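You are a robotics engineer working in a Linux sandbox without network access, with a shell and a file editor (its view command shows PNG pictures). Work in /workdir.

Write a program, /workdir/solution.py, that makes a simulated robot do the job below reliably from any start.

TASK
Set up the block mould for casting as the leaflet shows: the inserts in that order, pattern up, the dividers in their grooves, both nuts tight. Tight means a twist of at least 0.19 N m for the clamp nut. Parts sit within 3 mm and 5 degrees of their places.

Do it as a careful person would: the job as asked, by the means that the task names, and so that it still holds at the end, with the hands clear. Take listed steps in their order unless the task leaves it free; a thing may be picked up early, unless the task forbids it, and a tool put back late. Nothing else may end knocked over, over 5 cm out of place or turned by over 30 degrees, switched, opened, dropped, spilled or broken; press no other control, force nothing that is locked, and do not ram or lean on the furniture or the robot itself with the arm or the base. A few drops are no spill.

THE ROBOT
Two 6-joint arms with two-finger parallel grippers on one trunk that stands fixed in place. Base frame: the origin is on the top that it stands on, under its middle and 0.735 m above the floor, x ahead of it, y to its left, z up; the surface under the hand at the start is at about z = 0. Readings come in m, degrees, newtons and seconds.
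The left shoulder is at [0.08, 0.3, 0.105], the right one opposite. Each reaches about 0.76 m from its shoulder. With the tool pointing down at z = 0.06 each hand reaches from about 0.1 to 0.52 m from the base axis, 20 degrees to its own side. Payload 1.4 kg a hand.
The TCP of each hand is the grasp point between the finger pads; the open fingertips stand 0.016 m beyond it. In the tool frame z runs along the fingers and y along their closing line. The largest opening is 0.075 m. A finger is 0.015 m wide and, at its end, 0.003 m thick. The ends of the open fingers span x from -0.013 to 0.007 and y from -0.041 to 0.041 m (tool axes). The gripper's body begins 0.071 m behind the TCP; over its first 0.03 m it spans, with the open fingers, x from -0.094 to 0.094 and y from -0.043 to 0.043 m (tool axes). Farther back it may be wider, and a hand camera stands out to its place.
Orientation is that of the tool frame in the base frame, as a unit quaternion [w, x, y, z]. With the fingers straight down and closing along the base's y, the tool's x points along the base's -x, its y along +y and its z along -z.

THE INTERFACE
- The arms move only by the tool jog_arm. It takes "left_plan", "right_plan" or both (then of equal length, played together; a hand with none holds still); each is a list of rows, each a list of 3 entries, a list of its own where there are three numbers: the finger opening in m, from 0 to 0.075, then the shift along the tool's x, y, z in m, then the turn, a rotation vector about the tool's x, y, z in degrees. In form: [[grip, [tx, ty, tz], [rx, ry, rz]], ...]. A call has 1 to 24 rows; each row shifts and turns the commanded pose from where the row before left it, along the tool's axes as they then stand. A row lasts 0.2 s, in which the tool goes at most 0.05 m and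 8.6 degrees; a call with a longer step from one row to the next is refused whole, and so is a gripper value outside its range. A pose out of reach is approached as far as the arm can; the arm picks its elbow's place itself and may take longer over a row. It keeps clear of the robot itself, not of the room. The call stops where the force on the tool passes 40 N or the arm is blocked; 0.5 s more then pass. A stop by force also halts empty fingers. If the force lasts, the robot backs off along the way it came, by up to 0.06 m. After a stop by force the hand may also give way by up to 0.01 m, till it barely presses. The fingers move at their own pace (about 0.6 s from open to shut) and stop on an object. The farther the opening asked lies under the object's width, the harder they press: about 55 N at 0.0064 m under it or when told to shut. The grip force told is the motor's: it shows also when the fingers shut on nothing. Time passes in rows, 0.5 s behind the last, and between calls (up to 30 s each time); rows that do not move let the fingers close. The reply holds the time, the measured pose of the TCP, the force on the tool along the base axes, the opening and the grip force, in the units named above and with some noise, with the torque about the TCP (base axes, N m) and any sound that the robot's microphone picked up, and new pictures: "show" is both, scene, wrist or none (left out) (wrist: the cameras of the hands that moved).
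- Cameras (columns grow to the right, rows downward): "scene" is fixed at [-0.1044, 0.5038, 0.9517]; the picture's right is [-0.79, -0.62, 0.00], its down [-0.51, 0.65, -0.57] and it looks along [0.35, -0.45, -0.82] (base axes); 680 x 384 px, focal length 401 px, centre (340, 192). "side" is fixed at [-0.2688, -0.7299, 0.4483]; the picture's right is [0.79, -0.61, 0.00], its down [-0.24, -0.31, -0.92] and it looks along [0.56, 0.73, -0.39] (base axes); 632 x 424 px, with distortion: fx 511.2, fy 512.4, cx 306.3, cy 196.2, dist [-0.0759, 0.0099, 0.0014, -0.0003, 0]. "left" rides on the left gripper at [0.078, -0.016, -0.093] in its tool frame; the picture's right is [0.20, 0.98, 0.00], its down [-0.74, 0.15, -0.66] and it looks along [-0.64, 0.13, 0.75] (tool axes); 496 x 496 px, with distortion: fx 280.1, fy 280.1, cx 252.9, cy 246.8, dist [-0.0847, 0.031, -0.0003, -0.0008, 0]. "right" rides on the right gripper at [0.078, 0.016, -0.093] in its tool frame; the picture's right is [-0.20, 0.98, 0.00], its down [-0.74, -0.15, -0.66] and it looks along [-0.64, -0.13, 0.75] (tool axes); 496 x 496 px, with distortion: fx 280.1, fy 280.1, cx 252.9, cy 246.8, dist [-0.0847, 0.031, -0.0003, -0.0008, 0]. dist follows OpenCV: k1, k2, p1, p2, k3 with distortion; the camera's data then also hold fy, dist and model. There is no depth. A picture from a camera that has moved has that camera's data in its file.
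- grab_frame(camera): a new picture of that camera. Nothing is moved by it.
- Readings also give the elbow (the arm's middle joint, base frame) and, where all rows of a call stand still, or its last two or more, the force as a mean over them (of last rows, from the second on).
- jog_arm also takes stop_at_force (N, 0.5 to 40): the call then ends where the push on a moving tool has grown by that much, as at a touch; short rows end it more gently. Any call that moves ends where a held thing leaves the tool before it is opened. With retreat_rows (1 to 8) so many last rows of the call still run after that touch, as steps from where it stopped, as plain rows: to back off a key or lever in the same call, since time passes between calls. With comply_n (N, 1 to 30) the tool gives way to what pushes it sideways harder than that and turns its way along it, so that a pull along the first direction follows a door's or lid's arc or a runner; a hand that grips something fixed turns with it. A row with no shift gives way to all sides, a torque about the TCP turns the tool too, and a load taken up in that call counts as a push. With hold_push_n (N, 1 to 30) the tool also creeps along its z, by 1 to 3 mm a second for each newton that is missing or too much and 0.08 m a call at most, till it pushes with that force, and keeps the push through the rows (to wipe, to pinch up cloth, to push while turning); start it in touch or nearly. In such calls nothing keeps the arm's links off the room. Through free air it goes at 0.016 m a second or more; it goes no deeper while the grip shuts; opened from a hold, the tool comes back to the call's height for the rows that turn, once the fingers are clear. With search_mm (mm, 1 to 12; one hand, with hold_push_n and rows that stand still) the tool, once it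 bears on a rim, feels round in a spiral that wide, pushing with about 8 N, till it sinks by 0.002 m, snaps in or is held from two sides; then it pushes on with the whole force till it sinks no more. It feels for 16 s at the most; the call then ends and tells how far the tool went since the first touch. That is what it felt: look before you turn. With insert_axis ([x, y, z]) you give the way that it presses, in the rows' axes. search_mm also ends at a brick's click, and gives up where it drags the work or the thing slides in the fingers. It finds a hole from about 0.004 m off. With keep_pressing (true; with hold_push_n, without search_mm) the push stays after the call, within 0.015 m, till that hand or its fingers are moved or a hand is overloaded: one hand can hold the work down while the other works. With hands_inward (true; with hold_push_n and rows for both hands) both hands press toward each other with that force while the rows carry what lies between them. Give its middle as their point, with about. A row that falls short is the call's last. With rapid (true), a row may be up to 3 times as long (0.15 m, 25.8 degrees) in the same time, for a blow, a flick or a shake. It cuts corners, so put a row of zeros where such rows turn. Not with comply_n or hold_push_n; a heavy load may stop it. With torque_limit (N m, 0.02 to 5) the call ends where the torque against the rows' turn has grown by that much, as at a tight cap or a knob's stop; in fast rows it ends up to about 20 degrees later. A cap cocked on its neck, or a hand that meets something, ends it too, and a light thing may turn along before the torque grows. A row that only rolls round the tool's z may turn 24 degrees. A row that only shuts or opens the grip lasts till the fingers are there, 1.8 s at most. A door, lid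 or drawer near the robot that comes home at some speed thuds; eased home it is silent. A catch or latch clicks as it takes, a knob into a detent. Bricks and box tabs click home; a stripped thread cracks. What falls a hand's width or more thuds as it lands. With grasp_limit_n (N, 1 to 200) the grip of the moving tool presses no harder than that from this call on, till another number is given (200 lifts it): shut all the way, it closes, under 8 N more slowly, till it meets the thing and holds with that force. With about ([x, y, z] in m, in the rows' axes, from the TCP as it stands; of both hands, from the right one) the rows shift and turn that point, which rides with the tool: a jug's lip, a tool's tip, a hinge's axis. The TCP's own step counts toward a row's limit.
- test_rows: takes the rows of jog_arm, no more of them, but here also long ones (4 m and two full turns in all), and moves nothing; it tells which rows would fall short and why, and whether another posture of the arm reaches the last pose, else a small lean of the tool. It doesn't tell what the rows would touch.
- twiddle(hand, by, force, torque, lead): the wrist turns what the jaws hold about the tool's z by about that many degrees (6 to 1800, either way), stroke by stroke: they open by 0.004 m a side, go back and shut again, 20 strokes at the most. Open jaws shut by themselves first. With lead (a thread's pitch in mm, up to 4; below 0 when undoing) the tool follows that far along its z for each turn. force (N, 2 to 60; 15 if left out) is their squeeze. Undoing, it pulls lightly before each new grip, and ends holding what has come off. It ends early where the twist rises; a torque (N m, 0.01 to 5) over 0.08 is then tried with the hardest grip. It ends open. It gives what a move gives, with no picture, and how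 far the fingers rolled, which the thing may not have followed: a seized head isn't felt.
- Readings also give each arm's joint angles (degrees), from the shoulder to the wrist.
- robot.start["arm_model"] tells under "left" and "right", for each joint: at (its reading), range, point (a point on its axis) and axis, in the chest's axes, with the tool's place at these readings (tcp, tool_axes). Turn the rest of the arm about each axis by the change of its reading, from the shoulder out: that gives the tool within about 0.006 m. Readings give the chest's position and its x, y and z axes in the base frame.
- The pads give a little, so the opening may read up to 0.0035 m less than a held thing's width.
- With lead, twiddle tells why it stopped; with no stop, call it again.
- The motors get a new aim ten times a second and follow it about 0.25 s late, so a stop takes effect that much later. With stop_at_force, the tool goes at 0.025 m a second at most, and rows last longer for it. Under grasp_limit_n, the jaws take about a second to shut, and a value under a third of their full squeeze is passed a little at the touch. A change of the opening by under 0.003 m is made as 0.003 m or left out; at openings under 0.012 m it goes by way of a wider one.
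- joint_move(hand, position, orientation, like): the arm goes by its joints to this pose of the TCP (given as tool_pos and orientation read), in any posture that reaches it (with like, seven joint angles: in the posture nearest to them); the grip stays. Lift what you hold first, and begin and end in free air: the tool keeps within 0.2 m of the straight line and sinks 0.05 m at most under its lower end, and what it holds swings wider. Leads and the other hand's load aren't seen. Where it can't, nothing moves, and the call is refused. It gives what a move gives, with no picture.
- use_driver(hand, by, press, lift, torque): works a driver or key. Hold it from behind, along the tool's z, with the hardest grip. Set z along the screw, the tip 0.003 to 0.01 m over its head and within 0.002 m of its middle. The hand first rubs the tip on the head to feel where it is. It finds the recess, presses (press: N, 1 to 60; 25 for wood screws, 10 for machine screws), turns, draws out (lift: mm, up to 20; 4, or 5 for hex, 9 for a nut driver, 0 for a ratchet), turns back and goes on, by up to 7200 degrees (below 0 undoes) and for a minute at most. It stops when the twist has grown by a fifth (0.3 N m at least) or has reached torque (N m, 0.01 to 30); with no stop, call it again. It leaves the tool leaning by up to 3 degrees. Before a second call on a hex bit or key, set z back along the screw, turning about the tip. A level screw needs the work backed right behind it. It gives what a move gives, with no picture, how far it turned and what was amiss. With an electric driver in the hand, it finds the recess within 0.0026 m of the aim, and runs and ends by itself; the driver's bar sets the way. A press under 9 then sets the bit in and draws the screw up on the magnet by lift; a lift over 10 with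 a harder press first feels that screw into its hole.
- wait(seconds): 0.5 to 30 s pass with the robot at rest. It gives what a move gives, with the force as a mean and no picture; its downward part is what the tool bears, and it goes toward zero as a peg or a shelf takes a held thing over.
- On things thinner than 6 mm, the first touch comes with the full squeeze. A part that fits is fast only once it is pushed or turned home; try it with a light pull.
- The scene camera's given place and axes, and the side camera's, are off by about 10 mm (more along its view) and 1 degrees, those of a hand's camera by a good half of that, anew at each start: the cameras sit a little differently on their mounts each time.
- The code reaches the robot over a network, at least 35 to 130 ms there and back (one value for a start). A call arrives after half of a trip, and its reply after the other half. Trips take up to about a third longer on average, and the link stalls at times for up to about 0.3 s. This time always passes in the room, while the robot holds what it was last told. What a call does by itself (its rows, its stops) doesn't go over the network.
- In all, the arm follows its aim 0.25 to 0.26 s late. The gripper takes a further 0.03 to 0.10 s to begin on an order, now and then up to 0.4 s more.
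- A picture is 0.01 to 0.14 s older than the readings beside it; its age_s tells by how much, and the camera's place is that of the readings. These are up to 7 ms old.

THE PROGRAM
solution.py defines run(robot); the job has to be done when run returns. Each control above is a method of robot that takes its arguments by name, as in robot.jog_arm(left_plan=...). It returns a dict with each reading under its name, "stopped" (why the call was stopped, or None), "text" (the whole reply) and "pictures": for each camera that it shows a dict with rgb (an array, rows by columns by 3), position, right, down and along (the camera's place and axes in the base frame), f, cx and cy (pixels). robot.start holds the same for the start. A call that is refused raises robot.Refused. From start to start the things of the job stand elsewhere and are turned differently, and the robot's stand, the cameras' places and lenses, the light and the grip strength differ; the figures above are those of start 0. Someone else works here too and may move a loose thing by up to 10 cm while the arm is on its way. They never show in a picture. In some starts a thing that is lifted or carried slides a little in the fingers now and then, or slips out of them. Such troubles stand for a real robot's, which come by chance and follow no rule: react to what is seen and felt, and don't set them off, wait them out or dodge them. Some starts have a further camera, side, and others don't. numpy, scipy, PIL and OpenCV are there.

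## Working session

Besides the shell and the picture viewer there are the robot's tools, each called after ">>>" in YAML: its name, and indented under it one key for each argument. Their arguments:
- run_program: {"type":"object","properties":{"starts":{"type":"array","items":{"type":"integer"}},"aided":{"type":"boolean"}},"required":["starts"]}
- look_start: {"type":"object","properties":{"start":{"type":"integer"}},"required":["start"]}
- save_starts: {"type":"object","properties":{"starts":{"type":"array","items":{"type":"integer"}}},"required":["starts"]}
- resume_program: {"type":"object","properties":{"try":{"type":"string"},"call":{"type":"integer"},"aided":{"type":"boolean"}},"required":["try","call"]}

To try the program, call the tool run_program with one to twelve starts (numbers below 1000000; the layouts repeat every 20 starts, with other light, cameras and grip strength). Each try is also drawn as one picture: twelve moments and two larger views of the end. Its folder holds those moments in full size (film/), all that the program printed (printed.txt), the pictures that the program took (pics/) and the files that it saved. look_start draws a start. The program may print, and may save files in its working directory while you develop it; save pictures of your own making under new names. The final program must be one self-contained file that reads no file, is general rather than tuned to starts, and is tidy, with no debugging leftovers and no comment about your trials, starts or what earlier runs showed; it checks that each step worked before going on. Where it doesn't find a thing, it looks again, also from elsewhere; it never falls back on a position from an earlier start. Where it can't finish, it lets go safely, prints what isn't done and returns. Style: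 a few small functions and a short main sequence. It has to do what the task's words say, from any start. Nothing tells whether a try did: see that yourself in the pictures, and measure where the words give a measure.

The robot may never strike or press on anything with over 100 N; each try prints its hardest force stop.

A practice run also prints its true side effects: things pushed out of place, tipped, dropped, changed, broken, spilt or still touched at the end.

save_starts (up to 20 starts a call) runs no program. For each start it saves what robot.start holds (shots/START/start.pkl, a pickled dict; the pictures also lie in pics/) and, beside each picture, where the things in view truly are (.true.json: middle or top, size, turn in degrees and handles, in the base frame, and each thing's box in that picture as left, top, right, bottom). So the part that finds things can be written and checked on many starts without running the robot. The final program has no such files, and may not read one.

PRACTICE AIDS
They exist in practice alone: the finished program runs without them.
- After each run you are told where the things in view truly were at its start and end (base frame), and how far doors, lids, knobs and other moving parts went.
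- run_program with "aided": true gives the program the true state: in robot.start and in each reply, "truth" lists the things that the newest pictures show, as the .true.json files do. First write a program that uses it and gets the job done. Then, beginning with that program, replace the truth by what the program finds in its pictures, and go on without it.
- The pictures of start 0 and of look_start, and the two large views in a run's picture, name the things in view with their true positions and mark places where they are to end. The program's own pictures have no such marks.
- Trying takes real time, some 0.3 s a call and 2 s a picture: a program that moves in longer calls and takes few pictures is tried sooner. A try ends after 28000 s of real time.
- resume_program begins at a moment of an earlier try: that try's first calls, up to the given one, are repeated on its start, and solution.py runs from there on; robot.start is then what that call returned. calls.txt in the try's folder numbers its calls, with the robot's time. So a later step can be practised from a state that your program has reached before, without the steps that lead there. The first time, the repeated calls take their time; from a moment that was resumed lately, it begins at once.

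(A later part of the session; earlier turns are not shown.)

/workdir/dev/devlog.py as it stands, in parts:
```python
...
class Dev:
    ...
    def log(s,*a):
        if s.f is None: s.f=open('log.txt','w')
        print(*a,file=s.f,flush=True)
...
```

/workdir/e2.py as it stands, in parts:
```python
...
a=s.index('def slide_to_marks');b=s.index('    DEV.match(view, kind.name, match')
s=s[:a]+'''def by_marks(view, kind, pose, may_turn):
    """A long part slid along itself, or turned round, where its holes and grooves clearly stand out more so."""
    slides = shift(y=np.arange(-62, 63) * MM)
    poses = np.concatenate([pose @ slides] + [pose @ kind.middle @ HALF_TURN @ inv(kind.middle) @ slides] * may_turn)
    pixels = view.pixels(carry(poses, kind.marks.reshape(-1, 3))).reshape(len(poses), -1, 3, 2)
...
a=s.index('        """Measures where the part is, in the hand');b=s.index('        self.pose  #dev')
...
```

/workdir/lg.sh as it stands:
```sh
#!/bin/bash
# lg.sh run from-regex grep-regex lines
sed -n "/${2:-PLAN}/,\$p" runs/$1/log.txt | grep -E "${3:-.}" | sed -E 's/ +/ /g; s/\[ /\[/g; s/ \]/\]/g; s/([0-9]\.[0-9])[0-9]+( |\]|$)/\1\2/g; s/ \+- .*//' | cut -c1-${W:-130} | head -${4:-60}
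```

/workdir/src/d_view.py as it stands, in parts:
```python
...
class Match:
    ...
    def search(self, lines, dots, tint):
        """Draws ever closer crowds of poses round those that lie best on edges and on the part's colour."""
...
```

```bash
cd /workdir; W=150 ./lg.sh 029_start47 'CHECKPOINT 11' '^ *(PLAN|RESULT|TROUBLE|SOUND|SWEEP|CHECK|stroke|wrench)' 400 | awk 'NR>10 && (NR<48 || NR%25==0)'
```

```text
TROUBLE the nut does not go in TRUE [-1.1 -4.5 1.2] tilt 1
PLAN nut (True, 'right', array([-6.96, -1.87, 17.44, -18.95, 143.94, 5.9]), array([372.82, 153.04, 69.5 , 0. , 0. , 56.2]))
RESULT nut v191 0.6 0.6 proud -0.5 [0.1 0.0 -0.6 0.5 -0.6 -0.] TRUE [-0. -0. -0.] tilt 0
SWEEP left 3 pitch 0
 stroke h 6.4 False 24.6 1384.0 TRUE [-0. -0. 0.1] tilt 0
 stroke h 6.0 False 26.0 1393.0 TRUE [-0. -0. 0.5] tilt 0
 stroke h 5.8 False 25.8 1398.5 TRUE [-0. -0. 0.7] tilt 0
 stroke h 5.8 False 24.5 1403.7 TRUE [-0. -0. 0.7] tilt 0
 stroke h 5.7 False 26.0 1408.8 TRUE [-0. -0. 0.8] tilt 0
 stroke h 5.7 False 26.0 1414.4 TRUE [-0. -0. 0.8] tilt 0
 stroke h 5.5 False 24.6 1420.0 TRUE [-0. -0. 1.] tilt 0
 stroke h 5.6 False 26.2 1425.3 TRUE [-0. -0. 0.9] tilt 0
 stroke h 5.6 False 25.8 1430.5 TRUE [-0. -0. 0.9] tilt 0
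 stroke h 5.6 False 24.5 1435.8 TRUE [-0. -0. 0.9] tilt 0
 stroke h 5.5 False 26.0 1441.0 TRUE [-0. -0. 1.] tilt 0
 stroke h 5.4 False 25.9 1446.4 TRUE [-0. -0. 0.1] tilt 0
 stroke h 5.3 False 24.6 1451.9 TRUE [-0. -0. 0.2] tilt 0
 stroke h 5.3 False 26.0 1457.1 TRUE [-0. -1. 0.2] tilt 0
 stroke h 5.3 False 25.9 1466.2 TRUE [-0. -1. 0.2] tilt 0
 stroke h 5.3 False 24.6 1471.5 TRUE [-0. -1. 0.2] tilt 0
 stroke h 5.4 False 26.0 1476.6 TRUE [-0. -1. 0.1] tilt 0
 stroke h 5.1 False 25.8 1481.9 TRUE [-0. -1. 0.4] tilt 0
 stroke h 5.0 False 24.6 1487.4 TRUE [-0. -1. 0.5] tilt 0
 stroke h 4.9 False 26.0 1492.6 TRUE [-0. -1. 0.6] tilt 0
 stroke h 5.0 False 25.8 1498.3 TRUE [-0. -1. 0.5] tilt 0
 stroke h 5.1 False 24.5 1503.7 TRUE [-0. -1. 0.4] tilt 0
 stroke h 5.1 False 26.0 1508.9 TRUE [-0. -1. 0.4] tilt 0
 stroke h 5.0 False 25.9 1514.6 TRUE [-0. -1. 0.5] tilt 0
 stroke h 4.9 False 24.6 1520.0 TRUE [-0. -1. 0.6] tilt 0
 stroke h 4.8 False 26.0 1525.2 TRUE [-0. -1. 0.7] tilt 0
 stroke h 4.7 False 25.9 1530.4 TRUE [-0. -1. 0.8] tilt 0
 stroke h 4.7 False 24.5 1535.8 TRUE [-0. -1. 0.8] tilt 0
 stroke h 4.7 False 26.0 1540.9 TRUE [-0. -1. 0.8] tilt 0
 stroke h 4.6 False 25.9 1546.6 TRUE [-0. -1. 0.9] tilt 0
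 stroke h 4.6 False 24.6 1551.9 TRUE [-0. -1. 0.9] tilt 0
 stroke h 4.5 False 26.0 1557.0 TRUE [-0. -0. 1.] tilt 0
 stroke h 4.5 False 25.8 1566.2 TRUE [-0. -0. 1.] tilt 0
 stroke h 4.4 False 25.8 1586.0 TRUE [-0. -0. 0.1] tilt 0
 stroke h 3.5 False 24.6 1729.4 TRUE [-0. -0. -0.] tilt 0
 stroke h 2.6 False 26.0 1866.7 TRUE [-0. -0. -0.1] tilt 0
 stroke h 1.5 False 25.9 2017.1 TRUE [-0. -0. -0.] tilt 0
 stroke h 0.6 False 24.5 2168.4 TRUE [-0. -0. -0.1] tilt 0
 stroke h 0.2 False 24.6 2338.7 TRUE [-0. -1. 0.3] tilt 0
 stroke h 0.1 False 24.6 2500.1 TRUE [-0. -1. 0.4] tilt 0
 stroke h 0.0 False 24.4 2652.3 TRUE [-0. -0. 0.5] tilt 0
 stroke h 0.0 False 24.6 2819.9 TRUE [-0. -0. 0.5] tilt 0
 stroke h 0.1 False 24.6 2976.1 TRUE [-0. -0. 0.4] tilt 0
 stroke h 0.1 False 24.4 3140.6 TRUE [-0. -0. 0.4] tilt 0
 stroke h 0.1 False 24.4 3304.3 TRUE [-0. -0. 0.4] tilt 0
 stroke h 0.1 False 24.4 3463.6 TRUE [-0. -0. 0.4] tilt 0
 stroke h 0.1 False 24.4 3621.3 TRUE [-0. -0. 0.4] tilt 0
 stroke h 0.2 False 24.6 3794.2 TRUE [-0. -0. 0.3] tilt 0
```

```bash
cd /workdir; W=170 ./lg.sh 029_start42 'CHECKPOINT 4' '^ *(PLAN|inspect|pick|closed|held|off|down|RETRY|RESULT|TROUBLE|SOUND|SWEEP|CHECK|seen|travel|jog|slide)' 60
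```

```text
CHECKPOINT 4 rail call 499 t 799.5
PLAN rail (False, 'left', array([0.78, -0.75, 36.76, 122.05, -122.05, -10.6]), array([253.73, 135.85, 9.5 , -0. , -0. , -177.9]))
 travel left 3 clear 18 [-2.9 45.4 49.2 76.4 1.8 95.9]
 slide [-4. -3. 0. 0. 0. 180.] 0.5 0.9
 slide [0. 24. 0. 0. -0. 0.] 0.7 0.9
 inspect v161 fit 0.9 [0.9] tilt 1 [3. -0. -3. -0. -0. -0.] TRUE [2.5 -6. 1.6] tilt 0 dyaw 0.1
 pick v162 fit 0.9 [] tilt 1 [-0. -0. -1. -0. -0. -0.] TRUE [2.4 -6. 2.4] tilt 0 dyaw 0.1
 closed 21.7 58.8 [-0.1 -2.7 2.1 -10. 0.0 0.]
 held fit 0.5 0.5 v163 b0/2 0 [-2.8 0.0 1.7 -0.3 -0.2 0.1] TRUE [2.9 -4.5 3.] tilt 11 dyaw 0.5
 travel left 3 clear 28 [-44.4 6.9 109.8 65.6 1.1 43.4]
 jog left 11 {} F [-0.2, 0.8, -0.3] t 827.2 | stopped in row 5 (left hand): the held thing left the tool; the commanded pose is now the measured one left joints allow a t
TROUBLE the way is not clear TRUE [17.9 34.9 -108.1] tilt 90 dyaw -0.9
 travel left 6 clear 56 [-38.1 14.6 68.5 83.8 1.7 0.4]
 travel left 1 clear 108 [-10.3 7.4 72.1 77.1 2.0 0.6]
 slide [0. -6. -0. 0. 0. -0.] 0.5 0.5
 seen v165 rail 0.7 0.5 tilt 1 0 TRUE [10.7 -2.4 -10.8] tilt 90 dyaw -179.6
 slide [0. 33. 0. -0. 0. -0.] 0.6 0.6
 slide [-4. -5. 0. -0. -0. 180.] 0.5 0.8
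PLAN rail (True, 'left', array([-2. , 53.57, 37.46, -115.82, 115.82, 21.4]), array([341.89, 18.88, 21.5 , -0. , -0. , -177.9]))
 travel left 1 clear 25 [-3.7 39.3 57.7 84.4 -19.4 -86.9]
 slide [-0. 44. 0. -0. -0. 0.] 0.4 0.4
 slide [0. 43. 0. 0. 0. -0.] 0.4 0.5
 slide [0. -25. -0. 0. 0. -0.] 0.5 0.4
 slide [-4. 20. 0. 0. 0. 180.] 0.4 0.4
 inspect v166 fit 0.6 [0.5] tilt 2 [13. 43. -3. -0. 0. 0.] TRUE [-8.4 -42.8 -7.4] tilt 90 dyaw -179.8
 slide [0. 16. 0. 0. -0. -0.] 0.5 0.4
 pick v167 fit 0.5 [] tilt 2 [2. -1. -2. -0. 0. -0.] TRUE [-10.4 -41.2 -4.9] tilt 90 dyaw -179.7
 closed 0.0 45.6 [0.5 0. 3.6 -0. 0.0 -0.]
TROUBLE the rail is not in the fingers TRUE [-14.4 -40.2 -4.9] tilt 90 dyaw -177.7
 travel left 1 clear 43 [-38.1 14.5 68.6 83.8 1.7 0.5]
 travel left 1 clear 75 [-0.6 24. 68.3 74.2 1.6 0.2]
 seen v169 rail 0.5 0.5 tilt 0 0 TRUE [12.7 -2.6 -1.4] tilt 90 dyaw -4.1
PLAN rail (True, 'left', array([-2. , -4.6 , 37.55, -119.84, 119.84, 14.7]), array([341.89, 18.88, 21.5 , -0. , -0. , -177.9]))
 travel left 1 clear 25 [-8.3 35.0 64.8 80.3 14.5 81.3]
 slide [0. -31. 0. -0. 0. -0.] 0.5 0.5
 inspect v170 fit 0.6 [0.7] tilt 1 [-2. -19. -2. -1. 0. -4.] TRUE [10.2 -21.6 -7.8] tilt 90 dyaw -0.0
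 pick v171 fit 0.5 [] tilt 2 [0. 1. -2. -1. 0. 0.] TRUE [10.6 -20.8 -6.2] tilt 90 dyaw -0.4
 closed 0.0 45.6 [0.7 0. 4.5 -0. -0.0 -0.]
TROUBLE the rail is not in the fingers TRUE [9.6 -20.8 -6.2] tilt 90 dyaw -0.4
 travel left 1 clear 44 [-37.8 16.0 67.3 85.0 1.7 1.2]
 travel left 1 clear 74 [-3.2 17.9 76.2 72.3 1.2 0.3]
 slide [0. -10. 0. 0. 0. 0.] 0.4 0.5
 slide [0. 43. 0. 0. -0. 0.] 0.5 0.5
 seen v173 rail 0.5 0.4 tilt 2 0 TRUE [13.4 42.2 -1.] tilt 90 dyaw -5.1
 slide [-0. -47. 0. 0. 0. -0.] 0.4 0.4
 slide [0. 26. 0. -0. -0. -0.] 0.4 0.4
 slide [0. -47. -0. 0. -0. -0.] 0.4 0.4
PLAN rail (True, 'left', array([-2. , -4.6 , 37.55, -119.84, 119.84, 14.7]), array([341.89, 18.88, 21.5 , -0. , -0. , -177.9]))
 travel left 1 clear 25 [-14.6 34.9 64.5 77.9 13.2 73.9]
 slide [0. 30. -0. 0. -0. 0.] 0.5 0.5
 slide [-0. 17. 0. -0. -0. -0.] 0.4 0.4
 slide [0. -15. 0. -0. -0. 0.] 0.5 0.5
 inspect v174 fit 0.6 [0.5] tilt 2 [-2. -5. -1. -0. -0. -4.] TRUE [11.1 37.1 -10.] tilt 90 dyaw -0.9
 pick v175 fit 0.5 [] tilt 2 [1. -1. -1. -0. 0. 1.] TRUE [12. 36.2 -8.8] tilt 90 dyaw -2.2
 closed 0.0 44.9 [1.2 0. 2.2 -0. 0.1 -0.]
TROUBLE the rail is not in the fingers TRUE [23. 34.2 -8.8] tilt 90 dyaw 1.8
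 travel left 1 clear 42 [-37.8 14.8 69.0 83.7 1.6 0.9]
 travel left 1 clear 69 [-11. 19.9 73. 73.7 0.9 0.2]
 seen v177 rail 0.5 0.5 tilt 4 0 TRUE [2.3 -5.4 0.8] tilt 90 dyaw -178.2
 slide [0. 55. -0. -0. 0. 0.] 0.3 0.2
```

```bash
cd /workdir; for f in runs/0{17,20,21,25,28,29}_*/log.txt; do awk -v f=$f '/^PLAN/{p=$2" "$3" "$4; n++} /held thing left/{print f, n, p, $0}' $f | cut -c1-150; done; echo; for f in runs/0{25,28,29}_*/log.txt; do echo $f $(grep -c '^PLAN' $f) $(grep '^TROUBLE' $f | sed 's/ TRUE.*//; s/TROUBLE the //' | sort | uniq -c | tr -s ' ' | tr '\n' ';' | cut -c1-200); done
```

```text
runs/025_start15/log.txt 2 flower insert True   jog left 4 {} F [-1.4, 0.0, -1.2] t 129.7 | stopped in row 4 (left hand): the held thing left the tool
runs/025_start2/log.txt 6 ring insert True   jog left 5 {} F [0.8, -0.9, 0.5] t 360.8 | stopped in row 1 (left hand): the held thing left the tool; th
runs/028_start30/log.txt 13 nut (True, 'right',   jog right 3 {} F [0.3, -0.2, -0.5] t 1005.5 | stopped in row 3 (right hand): the held thing left the
runs/029_start42/log.txt 7 rail (False, 'left',   jog left 11 {} F [-0.2, 0.8, -0.3] t 827.2 | stopped in row 5 (left hand): the held thing left the t
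runs/029_start47/log.txt 14 clamp bar (True,   jog right 4 {} F [0.1, -0.2, 0.2] t 828.2 | stopped in row 4 (right hand): the held thing left the tool
runs/029_start52/log.txt 1 flower insert (True,   jog left 13 {} F [0.7, 0.2, 0.2] t 127.0 | stopped in row 6 (left hand): the held thing left the too

runs/025_start1/log.txt 13 1 TROUBLE a pose is out of reach;
runs/025_start11/log.txt 20 1 TROUBLE a pose is out of reach; 1 fingers met something; 1 rail does not go in; 1 rail is not where it was; 1 way is not clear;
runs/025_start12/log.txt 13 1 TROUBLE a pose is out of reach;
runs/025_start14/log.txt 14 3 pyramid insert cannot be reached;
runs/025_start15/log.txt 16 1 fingers met something; 1 flower insert is not where it was; 1 way is not clear;
runs/025_start16/log.txt 15 1 divider does not go in; 6 divider is not where it was;
runs/025_start2/log.txt 19 1 TROUBLE a pose is out of reach; 1 TROUBLE in putting back; 1 fingers met something; 1 way is not clear;
runs/025_start6/log.txt 15 1 divider does not go in; 4 divider is not where it was;
runs/025_start7/log.txt 17 1 flower insert is not where it was; 2 nut is not where it was;
runs/025_start8/log.txt 15
runs/028_start16/log.txt 13
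runs/028_start23/log.txt 15 1 fingers met something; 1 rail does not go in;
runs/028_start24/log.txt 20 1 nut is not in its place; 4 nut is not where it was;
runs/028_start25/log.txt 15 1 rail does not go in;
runs/028_start29/log.txt 14
runs/028_start30/log.txt 14 1 nut is not in the fingers;
runs/028_start33/log.txt 32 3 TROUBLE a pose is out of reach; 1 TROUBLE in putting back; 3 fingers met something; 4 nut does not go in; 2 nut is not in the fingers; 2 nut is not where it was;
runs/028_start34/log.txt 12 2 fingers met something; 7 pyramid insert is not in the fingers;
runs/028_start37/log.txt 19 1 fingers met something; 2 ring insert does not go in; 1 ring insert is not where it was;
runs/028_start38/log.txt 15 1 divider does not go in; 1 fingers met something;
runs/028_start39/log.txt 20 1 TROUBLE a pose is out of reach; 4 fingers met something; 1 rail does not go in;
runs/028_start40/log.txt 15
runs/029_start34/log.txt 16
runs/029_start41/log.txt 14 1 TROUBLE a pose is out of reach;
runs/029_start42/log.txt 21 2 fingers met something; 8 rail is not in the fingers; 1 rail is not where it was; 1 ring insert does not go in; 1 way is not clear;
runs/029_start44/log.txt 14
runs/029_start46/log.txt 30 2 fingers met something; 1 nut is not in its place; 10 nut is not where it was; 1 rail is not where it was;
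runs/029_start47/log.txt 20 2 fingers met something; 3 nut did not come tight; 1 nut does not go in; 1 nut is not in its place; 3 way is not clear;
runs/029_start51/log.txt 15 1 rail is not where it was;
runs/029_start52/log.txt 15 1 nut is not in its place; 1 way is not clear;
runs/029_start53/log.txt 14 1 rail is not where it was;
runs/029_start55/log.txt 14
runs/029_start57/log.txt 13 1 TROUBLE a pose is out of reach;
runs/029_start59/log.txt 13
```

```bash
cd /workdir; W=170 ./lg.sh 029_start42 'CHECKPOINT 0' '^ *(PLAN|inspect|pick|closed|held|RETRY|RESULT|TROUBLE|SOUND|SWEEP|CHECK|jog)' 70 | cut -c1-140; cat runs/029_start42/calls.txt | sed -n 505,520p | cut -c1-400
```

```text
CHECKPOINT 0 ready call 152 t 215.6
PLAN flower insert (True, 'left', array([-0. , -2.69, 23.4 , -123.66, 123.66, 7.5]), array([377.9 , 76.18, 17.5 , -0. , -0. , -177.9]))
 inspect v68 fit 0.8 [0.8] tilt 1 [-0. 2. 1. 1. 1. -0.] TRUE [-1.2 0.5 -0.4] tilt 0 dyaw 0.1
 pick v69 fit 0.7 [] tilt 1 [1. -0. -0. -0. 0. 0.] TRUE [-1.1 1.1 -0.1] tilt 0 dyaw -0.1
 closed 46.9 17.6 [-0.3 0. -0.6 0. -0.1 -0.]
 held fit 0.6 0.4 v70 b0/2 0 [-0.6 0.1 -0.6 0.0 0.3 -0.0] TRUE [-0.6 0.9 -1.3] tilt 0 dyaw -0.5
 held fit 0.8 0.8 v71 b0/2 1 [-0.6 0.1 -0.5 0.0 0.4 -0.] TRUE [0. -0.3 0.] tilt 1 dyaw 0.1
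 held fit 0.8 0.8 v72 b0/2 1 [-0.6 0.1 -0.4 0.0 0.4 0.0] TRUE [-0.4 0.1 -0.4] tilt 5 dyaw 0.1
 held fit 0.8 0.8 v73 b0/2 1 [-0.4 0.0 -0.6 0.0 0.2 -0.0] TRUE [-0.3 0.6 -0.1] tilt 1 dyaw -0.3
RESULT flower insert v74 0.8 0.8 proud -0.5 [-0.7 -0.0 -0.6 0.4 0.0 -0.1] TRUE [1. 1. 0.] tilt 0 dyaw 0.0
CHECKPOINT 1 flower insert call 187 t 250.2
PLAN pyramid insert (True, 'left', array([-0. , -2.69, 23.4 , -123.66, 123.66, 7.5]), array([379.87, 20.22, 17.5 , 0. , 0. , -87.9]))
 inspect v75 fit 0.9 [0.9] tilt 1 [-5. 3. -0. 1. 2. 0.] TRUE [1.4 -4.6 0.6] tilt 0 dyaw -0.1
 pick v76 fit 0.9 [] tilt 1 [1. -0. -0. 0. 0. -0.] TRUE [0.5 -3.6 0.7] tilt 0 dyaw 0.2
 closed 46.9 17.4 [-0.6 0. -0.0 0. -0.2 0.]
 held fit 0.9 0.9 v77 b0/2 0 [-0.8 0.0 -0.0 -0.0 -0.2 0.0] TRUE [0.5 -3.4 -0.2] tilt 0 dyaw 0.2
 held fit 0.8 0.8 v78 b0/2 1 [-1.0 0.0 0.2 0. 0.0 0.0] TRUE [-0.1 0.4 0.2] tilt 0 dyaw -0.3
 held fit 0.7 0.7 v79 b0/2 1 [-1.1 0.0 0.2 -0. -0.0 0.0] TRUE [-0.5 -0. -0.1] tilt 5 dyaw -0.1
 held fit 0.8 0.8 v80 b0/2 1 [-1.0 0.0 0.1 -0.0 0. 0.0] TRUE [-0.1 -0.1 -0.4] tilt 5 dyaw -0.3
 held fit 0.7 0.7 v81 b0/2 1 [-1.0 0.0 0.1 0.0 0.0 0.0] TRUE [0.3 -0.1 -0.] tilt 1 dyaw 0.0
RESULT pyramid insert v82 0.8 0.8 proud 0.1 [-0.4 0.4 -0.1 0.0 0.4 0.3] TRUE [0. 1. 0.] tilt 0 dyaw 0.0
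CHECKPOINT 2 pyramid insert call 225 t 299.9
PLAN ring insert (True, 'left', array([4.6 , -0. , 23.55, -178.66, 0. , 21.9]), array([381.84, -35.75, 17.5 , 0. , 0. , 92.0]))
 inspect v83 fit 0.6 [0.6] tilt 19 [2. 0. -7. 2. -1. -2.] TRUE [-0.7 -1.2 -2.1] tilt 16 dyaw -3.2
PLAN ring insert (True, 'left', array([0. , 4.6 , 23.55, 119.84, 119.84, -14.7]), array([381.84, -35.75, 17.5 , 0. , 0. , 2.0]))
 inspect v84 fit 0.6 [0.6] tilt 18 [-1. 3. -6. 6. -5. 3.] TRUE [-3.3 1.7 1.8] tilt 16 dyaw -1.4
 pick v85 fit 0.6 [] tilt 17 [-0. 0. 0. -0. 1. -2.] TRUE [-3.1 1.4 1.3] tilt 16 dyaw 0.0
 closed 46.9 17.5 [-0.3 -0. 0.7 0. -0.0 -0.]
 held fit 0.5 0.5 v86 b0/2 0 [-1.5 -0. 0.7 0.1 -1.4 -0.1] TRUE [-2.9 3. 0.7] tilt 16 dyaw -0.3
 held fit 0.6 0.6 v87 b0/2 1 [-1.3 -0.2 0.6 0.1 -1.2 -0.1] TRUE [0.3 8.1 1.1] tilt 15 dyaw -0.3
 held fit 0.5 0.5 v88 b0/2 1 [-1.3 -0.0 0.6 0.1 -1.2 -0.1] TRUE [-0.2 7.7 -0.] tilt 20 dyaw -1.1
 held fit 0.5 0.6 v89 b0/2 1 [-1.4 -0.0 1. 0.1 -1.4 -0.1] TRUE [0.1 8.3 1.3] tilt 18 dyaw -0.9
RETRY ring insert TRUE [-1. 5. 11.] tilt 18 dyaw -1.0
 held fit 0.6 0.6 v90 b0/2 1 [-1.5 0.1 1.1 0.1 -1.4 -0.1] TRUE [0.4 8.8 1.2] tilt 16 dyaw -0.1
 held fit 0.6 0.6 v91 b0/2 1 [-1.4 0.1 1.1 0.1 -1.7 -0.1] TRUE [-0.1 8.3 1.1] tilt 16 dyaw -0.1
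 held fit 0.5 0.5 v92 b0/2 1 [-1.7 -0.0 1.4 0.1 -1.5 -0.1] TRUE [0.3 9.4 0.8] tilt 19 dyaw -1.2
 held fit 0.6 0.6 v93 b0/2 1 [-1.6 0.1 1.1 0.1 -1.3 -0.1] TRUE [-0.4 8.7 1.1] tilt 17 dyaw -0.2
RETRY ring insert TRUE [-1. 7. 11.] tilt 17 dyaw 0.0
 held fit 0.6 0.6 v94 b0/2 1 [-1.6 0.1 1.2 0.1 -1.4 -0.1] TRUE [0.5 9.2 1.7] tilt 16 dyaw -0.0
 held fit 0.6 0.6 v95 b0/2 1 [-1.6 -0.1 1.4 0.1 -1.2 -0.1] TRUE [0. 8.6 1.8] tilt 15 dyaw -0.2
 held fit 0.5 0.5 v96 b0/2 1 [-1.8 0.1 1.6 0.0 -1.4 -0.0] TRUE [0.5 9.6 1.1] tilt 19 dyaw -0.8
 held fit 0.5 0.5 v97 b0/2 1 [-1.8 0.0 1.4 0.0 -1.0 -0.1] TRUE [0.4 9.6 0.9] tilt 19 dyaw -1.0
 held fit 0.6 0.6 v98 b0/2 1 [-1.9 0.1 1.4 0.1 -1.0 -0.1] TRUE [-0.1 9.1 1.4] tilt 17 dyaw -0.7
RETRY ring insert TRUE [-2. 7. 11.] tilt 17 dyaw -1.0
 held fit 0.6 0.6 v99 b0/2 1 [-1.8 -0.0 1.3 0.0 -0.9 -0.1] TRUE [0.1 8.8 2.1] tilt 16 dyaw -0.2
 held fit 0.6 0.5 v100 b0/2 1 [-1.9 -0.0 1.5 0.1 -1.1 -0.1] TRUE [0.1 9. 2.2] tilt 16 dyaw -0.2
 held fit 0.5 0.5 v101 b0/2 1 [-2.1 -0.0 1.5 0.1 -0.8 -0.0] TRUE [0.6 9.1 1.3] tilt 19 dyaw -0.8
 held fit 0.5 0.5 v102 b0/2 1 [-2. 0. 1.2 0.1 -0.4 -0.1] TRUE [-0.1 8.9 1.3] tilt 17 dyaw -0.9
RETRY ring insert TRUE [-1. 7. 11.] tilt 17 dyaw -1.0
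 held fit 0.6 0.6 v103 b0/2 1 [-2.1 0.0 1.4 0.1 -0.7 -0.1] TRUE [0.1 9.5 1.5] tilt 16 dyaw -0.0
 held fit 0.6 0.6 v104 b0/2 1 [-2.1 0.0 1.6 0.1 -0.9 -0.1] TRUE [0.1 9.6 1.7] tilt 16 dyaw -0.1
 held fit 0.5 0.5 v105 b0/2 1 [-2.2 -0.0 1.5 0.1 -0.6 -0.1] TRUE [0.9 9.8 1.2] tilt 19 dyaw -1.0
 held fit 0.5 0.5 v106 b0/2 1 [-2.7 0.0 1.5 0.1 0.2 -0.1] TRUE [0.4 10. 2.1] tilt 17 dyaw -0.6
RETRY ring insert TRUE [-0. 7. 11.] tilt 17 dyaw -1.0
 held fit 0.6 0.6 v107 b0/2 1 [-2.7 0.0 1.4 0.1 0.3 -0.1] TRUE [-0.1 9.8 2.3] tilt 15 dyaw -0.1
 held fit 0.5 0.6 v108 b0/2 1 [-2.8 0.0 1.6 0.1 0.1 -0.1] TRUE [-0.2 9.9 2.4] tilt 15 dyaw -0.1
 held fit 0.5 0.5 v109 b0/2 1 [-2.7 -0. 1.3 0.0 0.5 -0.1] TRUE [0.1 9.3 0.8] tilt 20 dyaw -0.4
 held fit 0.4 0.5 v110 b0/2 1 [-2.9 0.0 1.8 0.0 -0.0 -0.1] TRUE [0.2 10.5 1.1] tilt 20 dyaw -0.0
 held fit 0.5 0.5 v111 b0/2 1 [-2.9 0.0 1.3 0.1 0.6 -0.1] TRUE [-0.1 10.2 0.9] tilt 19 dyaw 0.0
 held fit 0.5 0.5 v112 b0/2 1 [-3.1 -0.0 1.6 0.1 0.6 -0.1] TRUE [-0.3 9.7 1.6] tilt 17 dyaw -0.1
RETRY ring insert TRUE [-1. 7. 11.] tilt 17 dyaw 0.0
 held fit 0.5 0.5 v113 b0/2 1 [-3.1 0.0 1.5 0.1 0.6 -0.1] TRUE [-0.2 10.1 2.2] tilt 16 dyaw 0.0
TROUBLE the ring insert does not go in TRUE [-0.2 10.1 2.2] tilt 16 dyaw 0.0
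PLAN ring insert (True, 'left', array([0. , 4.6 , 23.55, 119.84, 119.84, -14.7]), array([381.84, -35.75, 17.5 , 0. , 0. , 2.0]))
 inspect v116 fit 0.7 [0.7] tilt 11 [-3. 1. -4. 2. 3. -2.] TRUE [2.9 -7.3 -0.7] tilt 14 dyaw 1.2
 pick v117 fit 0.8 [] tilt 10 [0. -1. -1. -2. 2. -1.] TRUE [2.5 -7.9 0.3] tilt 14 dyaw 1.6
 closed 46.9 17.2 [-0.8 -0. 0.1 -0. -0.4 0.]
 held fit 0.6 0.6 v118 b0/2 0 [-2.2 0.0 0.1 -0.0 -1.1 0.1] TRUE [0.9 -7.3 -0.3] tilt 14 dyaw 1.7
 held fit 0.6 0.6 v119 b1/2 1 [-3.4 0.0 3.9 -0.0 -4.5 0.1] TRUE [-0.3 8.7 2.] tilt 18 dyaw -0.3
 held fit 0.6 0.6 v120 b0/3 1 [-2.1 0.1 -0.1 -0.0 -0.8 0.1] TRUE [0.2 5.4 -1.6] tilt 19 dyaw 1.2
505 807.7 s grab_frame
506 809.3 s jog_arm
507 813.3 s jog_arm
508 817.3 s jog_arm
509 821.2 s jog_arm
510 822.2 s jog_arm
511 823.4 s jog_arm
512 823.4 s grab_frame
513 825.3 s jog_arm
514 827.2 s jog_arm
515 828.0 s joint_move
516 829.0 s jog_arm
517 829.7 s jog_arm
518 831.6 s jog_arm
519 834.0 s jog_arm
520 834.7 s jog_arm
```

```bash
cd /workdir; cat ov.py; cat mont.py; python3 - <<'EOF'
import cv2,numpy as np,re
ims=[cv2.imread(f'runs/029_start42/v{n:03d}.png') for n in (165,166,84,87)]
for s in (34,44,53,57):
    L=open(f'runs/029_start{s}/log.txt').read();L=L[L.index('PLAN divider'):]
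    n=int(re.search(r'inspect v(\d+)',L).group(1));ims.append(cv2.imread(f'runs/029_start{s}/v{n:03d}.png'))
ims=[cv2.resize(i,(496,496)) for i in ims]
cv2.imwrite('v/a.png',np.vstack([np.hstack(ims[:4]),np.hstack(ims[4:])]))
EOF
```

```text
"""ov.py run cols zoom crop n n n : overlay the logged matches"""
from lib import *
R=load(sys.argv[1]);z=float(sys.argv[3]);crop=int(sys.argv[4]);ims=[]
for n in sys.argv[5:]:
    r=R[int(n)];v=mkview(r)
    im=cv2.resize((255*(v.rgb[...,::-1].clip(0,255)/255)**.7).astype(np.uint8),None,fx=z,fy=z,interpolation=cv2.INTER_CUBIC)
    for k,(name,P,sh) in enumerate(r['matches']):
        for p in (P+.5)*z-.5: cv2.circle(im,tuple(int(x) for x in np.rint(p*8)),5,(0,255,0) if name=='fixture' else [(255,255,0),(0,255,255),(255,0,255)][k%3],-1,cv2.LINE_AA,3)
    if crop:
        c=v.pixels(carry(r['pose'],np.array([[0,0,.025]])))[0]*z;h=int(crop*z/2);x,y=np.clip(c-h,0,SIZE*z-2*h).astype(int);im=im[y:y+2*h,x:x+2*h].copy()
    else: im=im[:int(420*z)].copy()
    cv2.putText(im,n,(4,16),0,.6,(255,255,255),2);ims.append(im)
mont(ims,int(sys.argv[2]))
import sys,cv2,numpy as np
def mont(ims,cols=3,out='v/a.png',scale=1):
    ims=[cv2.imread(i) if isinstance(i,str) else i for i in ims]
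    h=max(i.shape[0] for i in ims); w=max(i.shape[1] for i in ims)
    ims=[cv2.copyMakeBorder(i,0,h-i.shape[0],0,w-i.shape[1],cv2.BORDER_CONSTANT) for i in ims]
    while len(ims)%cols: ims.append(np.zeros_like(ims[0]))
    m=np.vstack([np.hstack(ims[i:i+cols]) for i in range(0,len(ims),cols)])
    if scale!=1: m=cv2.resize(m,None,fx=scale,fy=scale,interpolation=cv2.INTER_CUBIC if scale>1 else cv2.INTER_AREA)
    cv2.imwrite(out,m)
if __name__=='__main__':
    mont(sys.argv[3:],int(sys.argv[1]),scale=float(sys.argv[2]))
```

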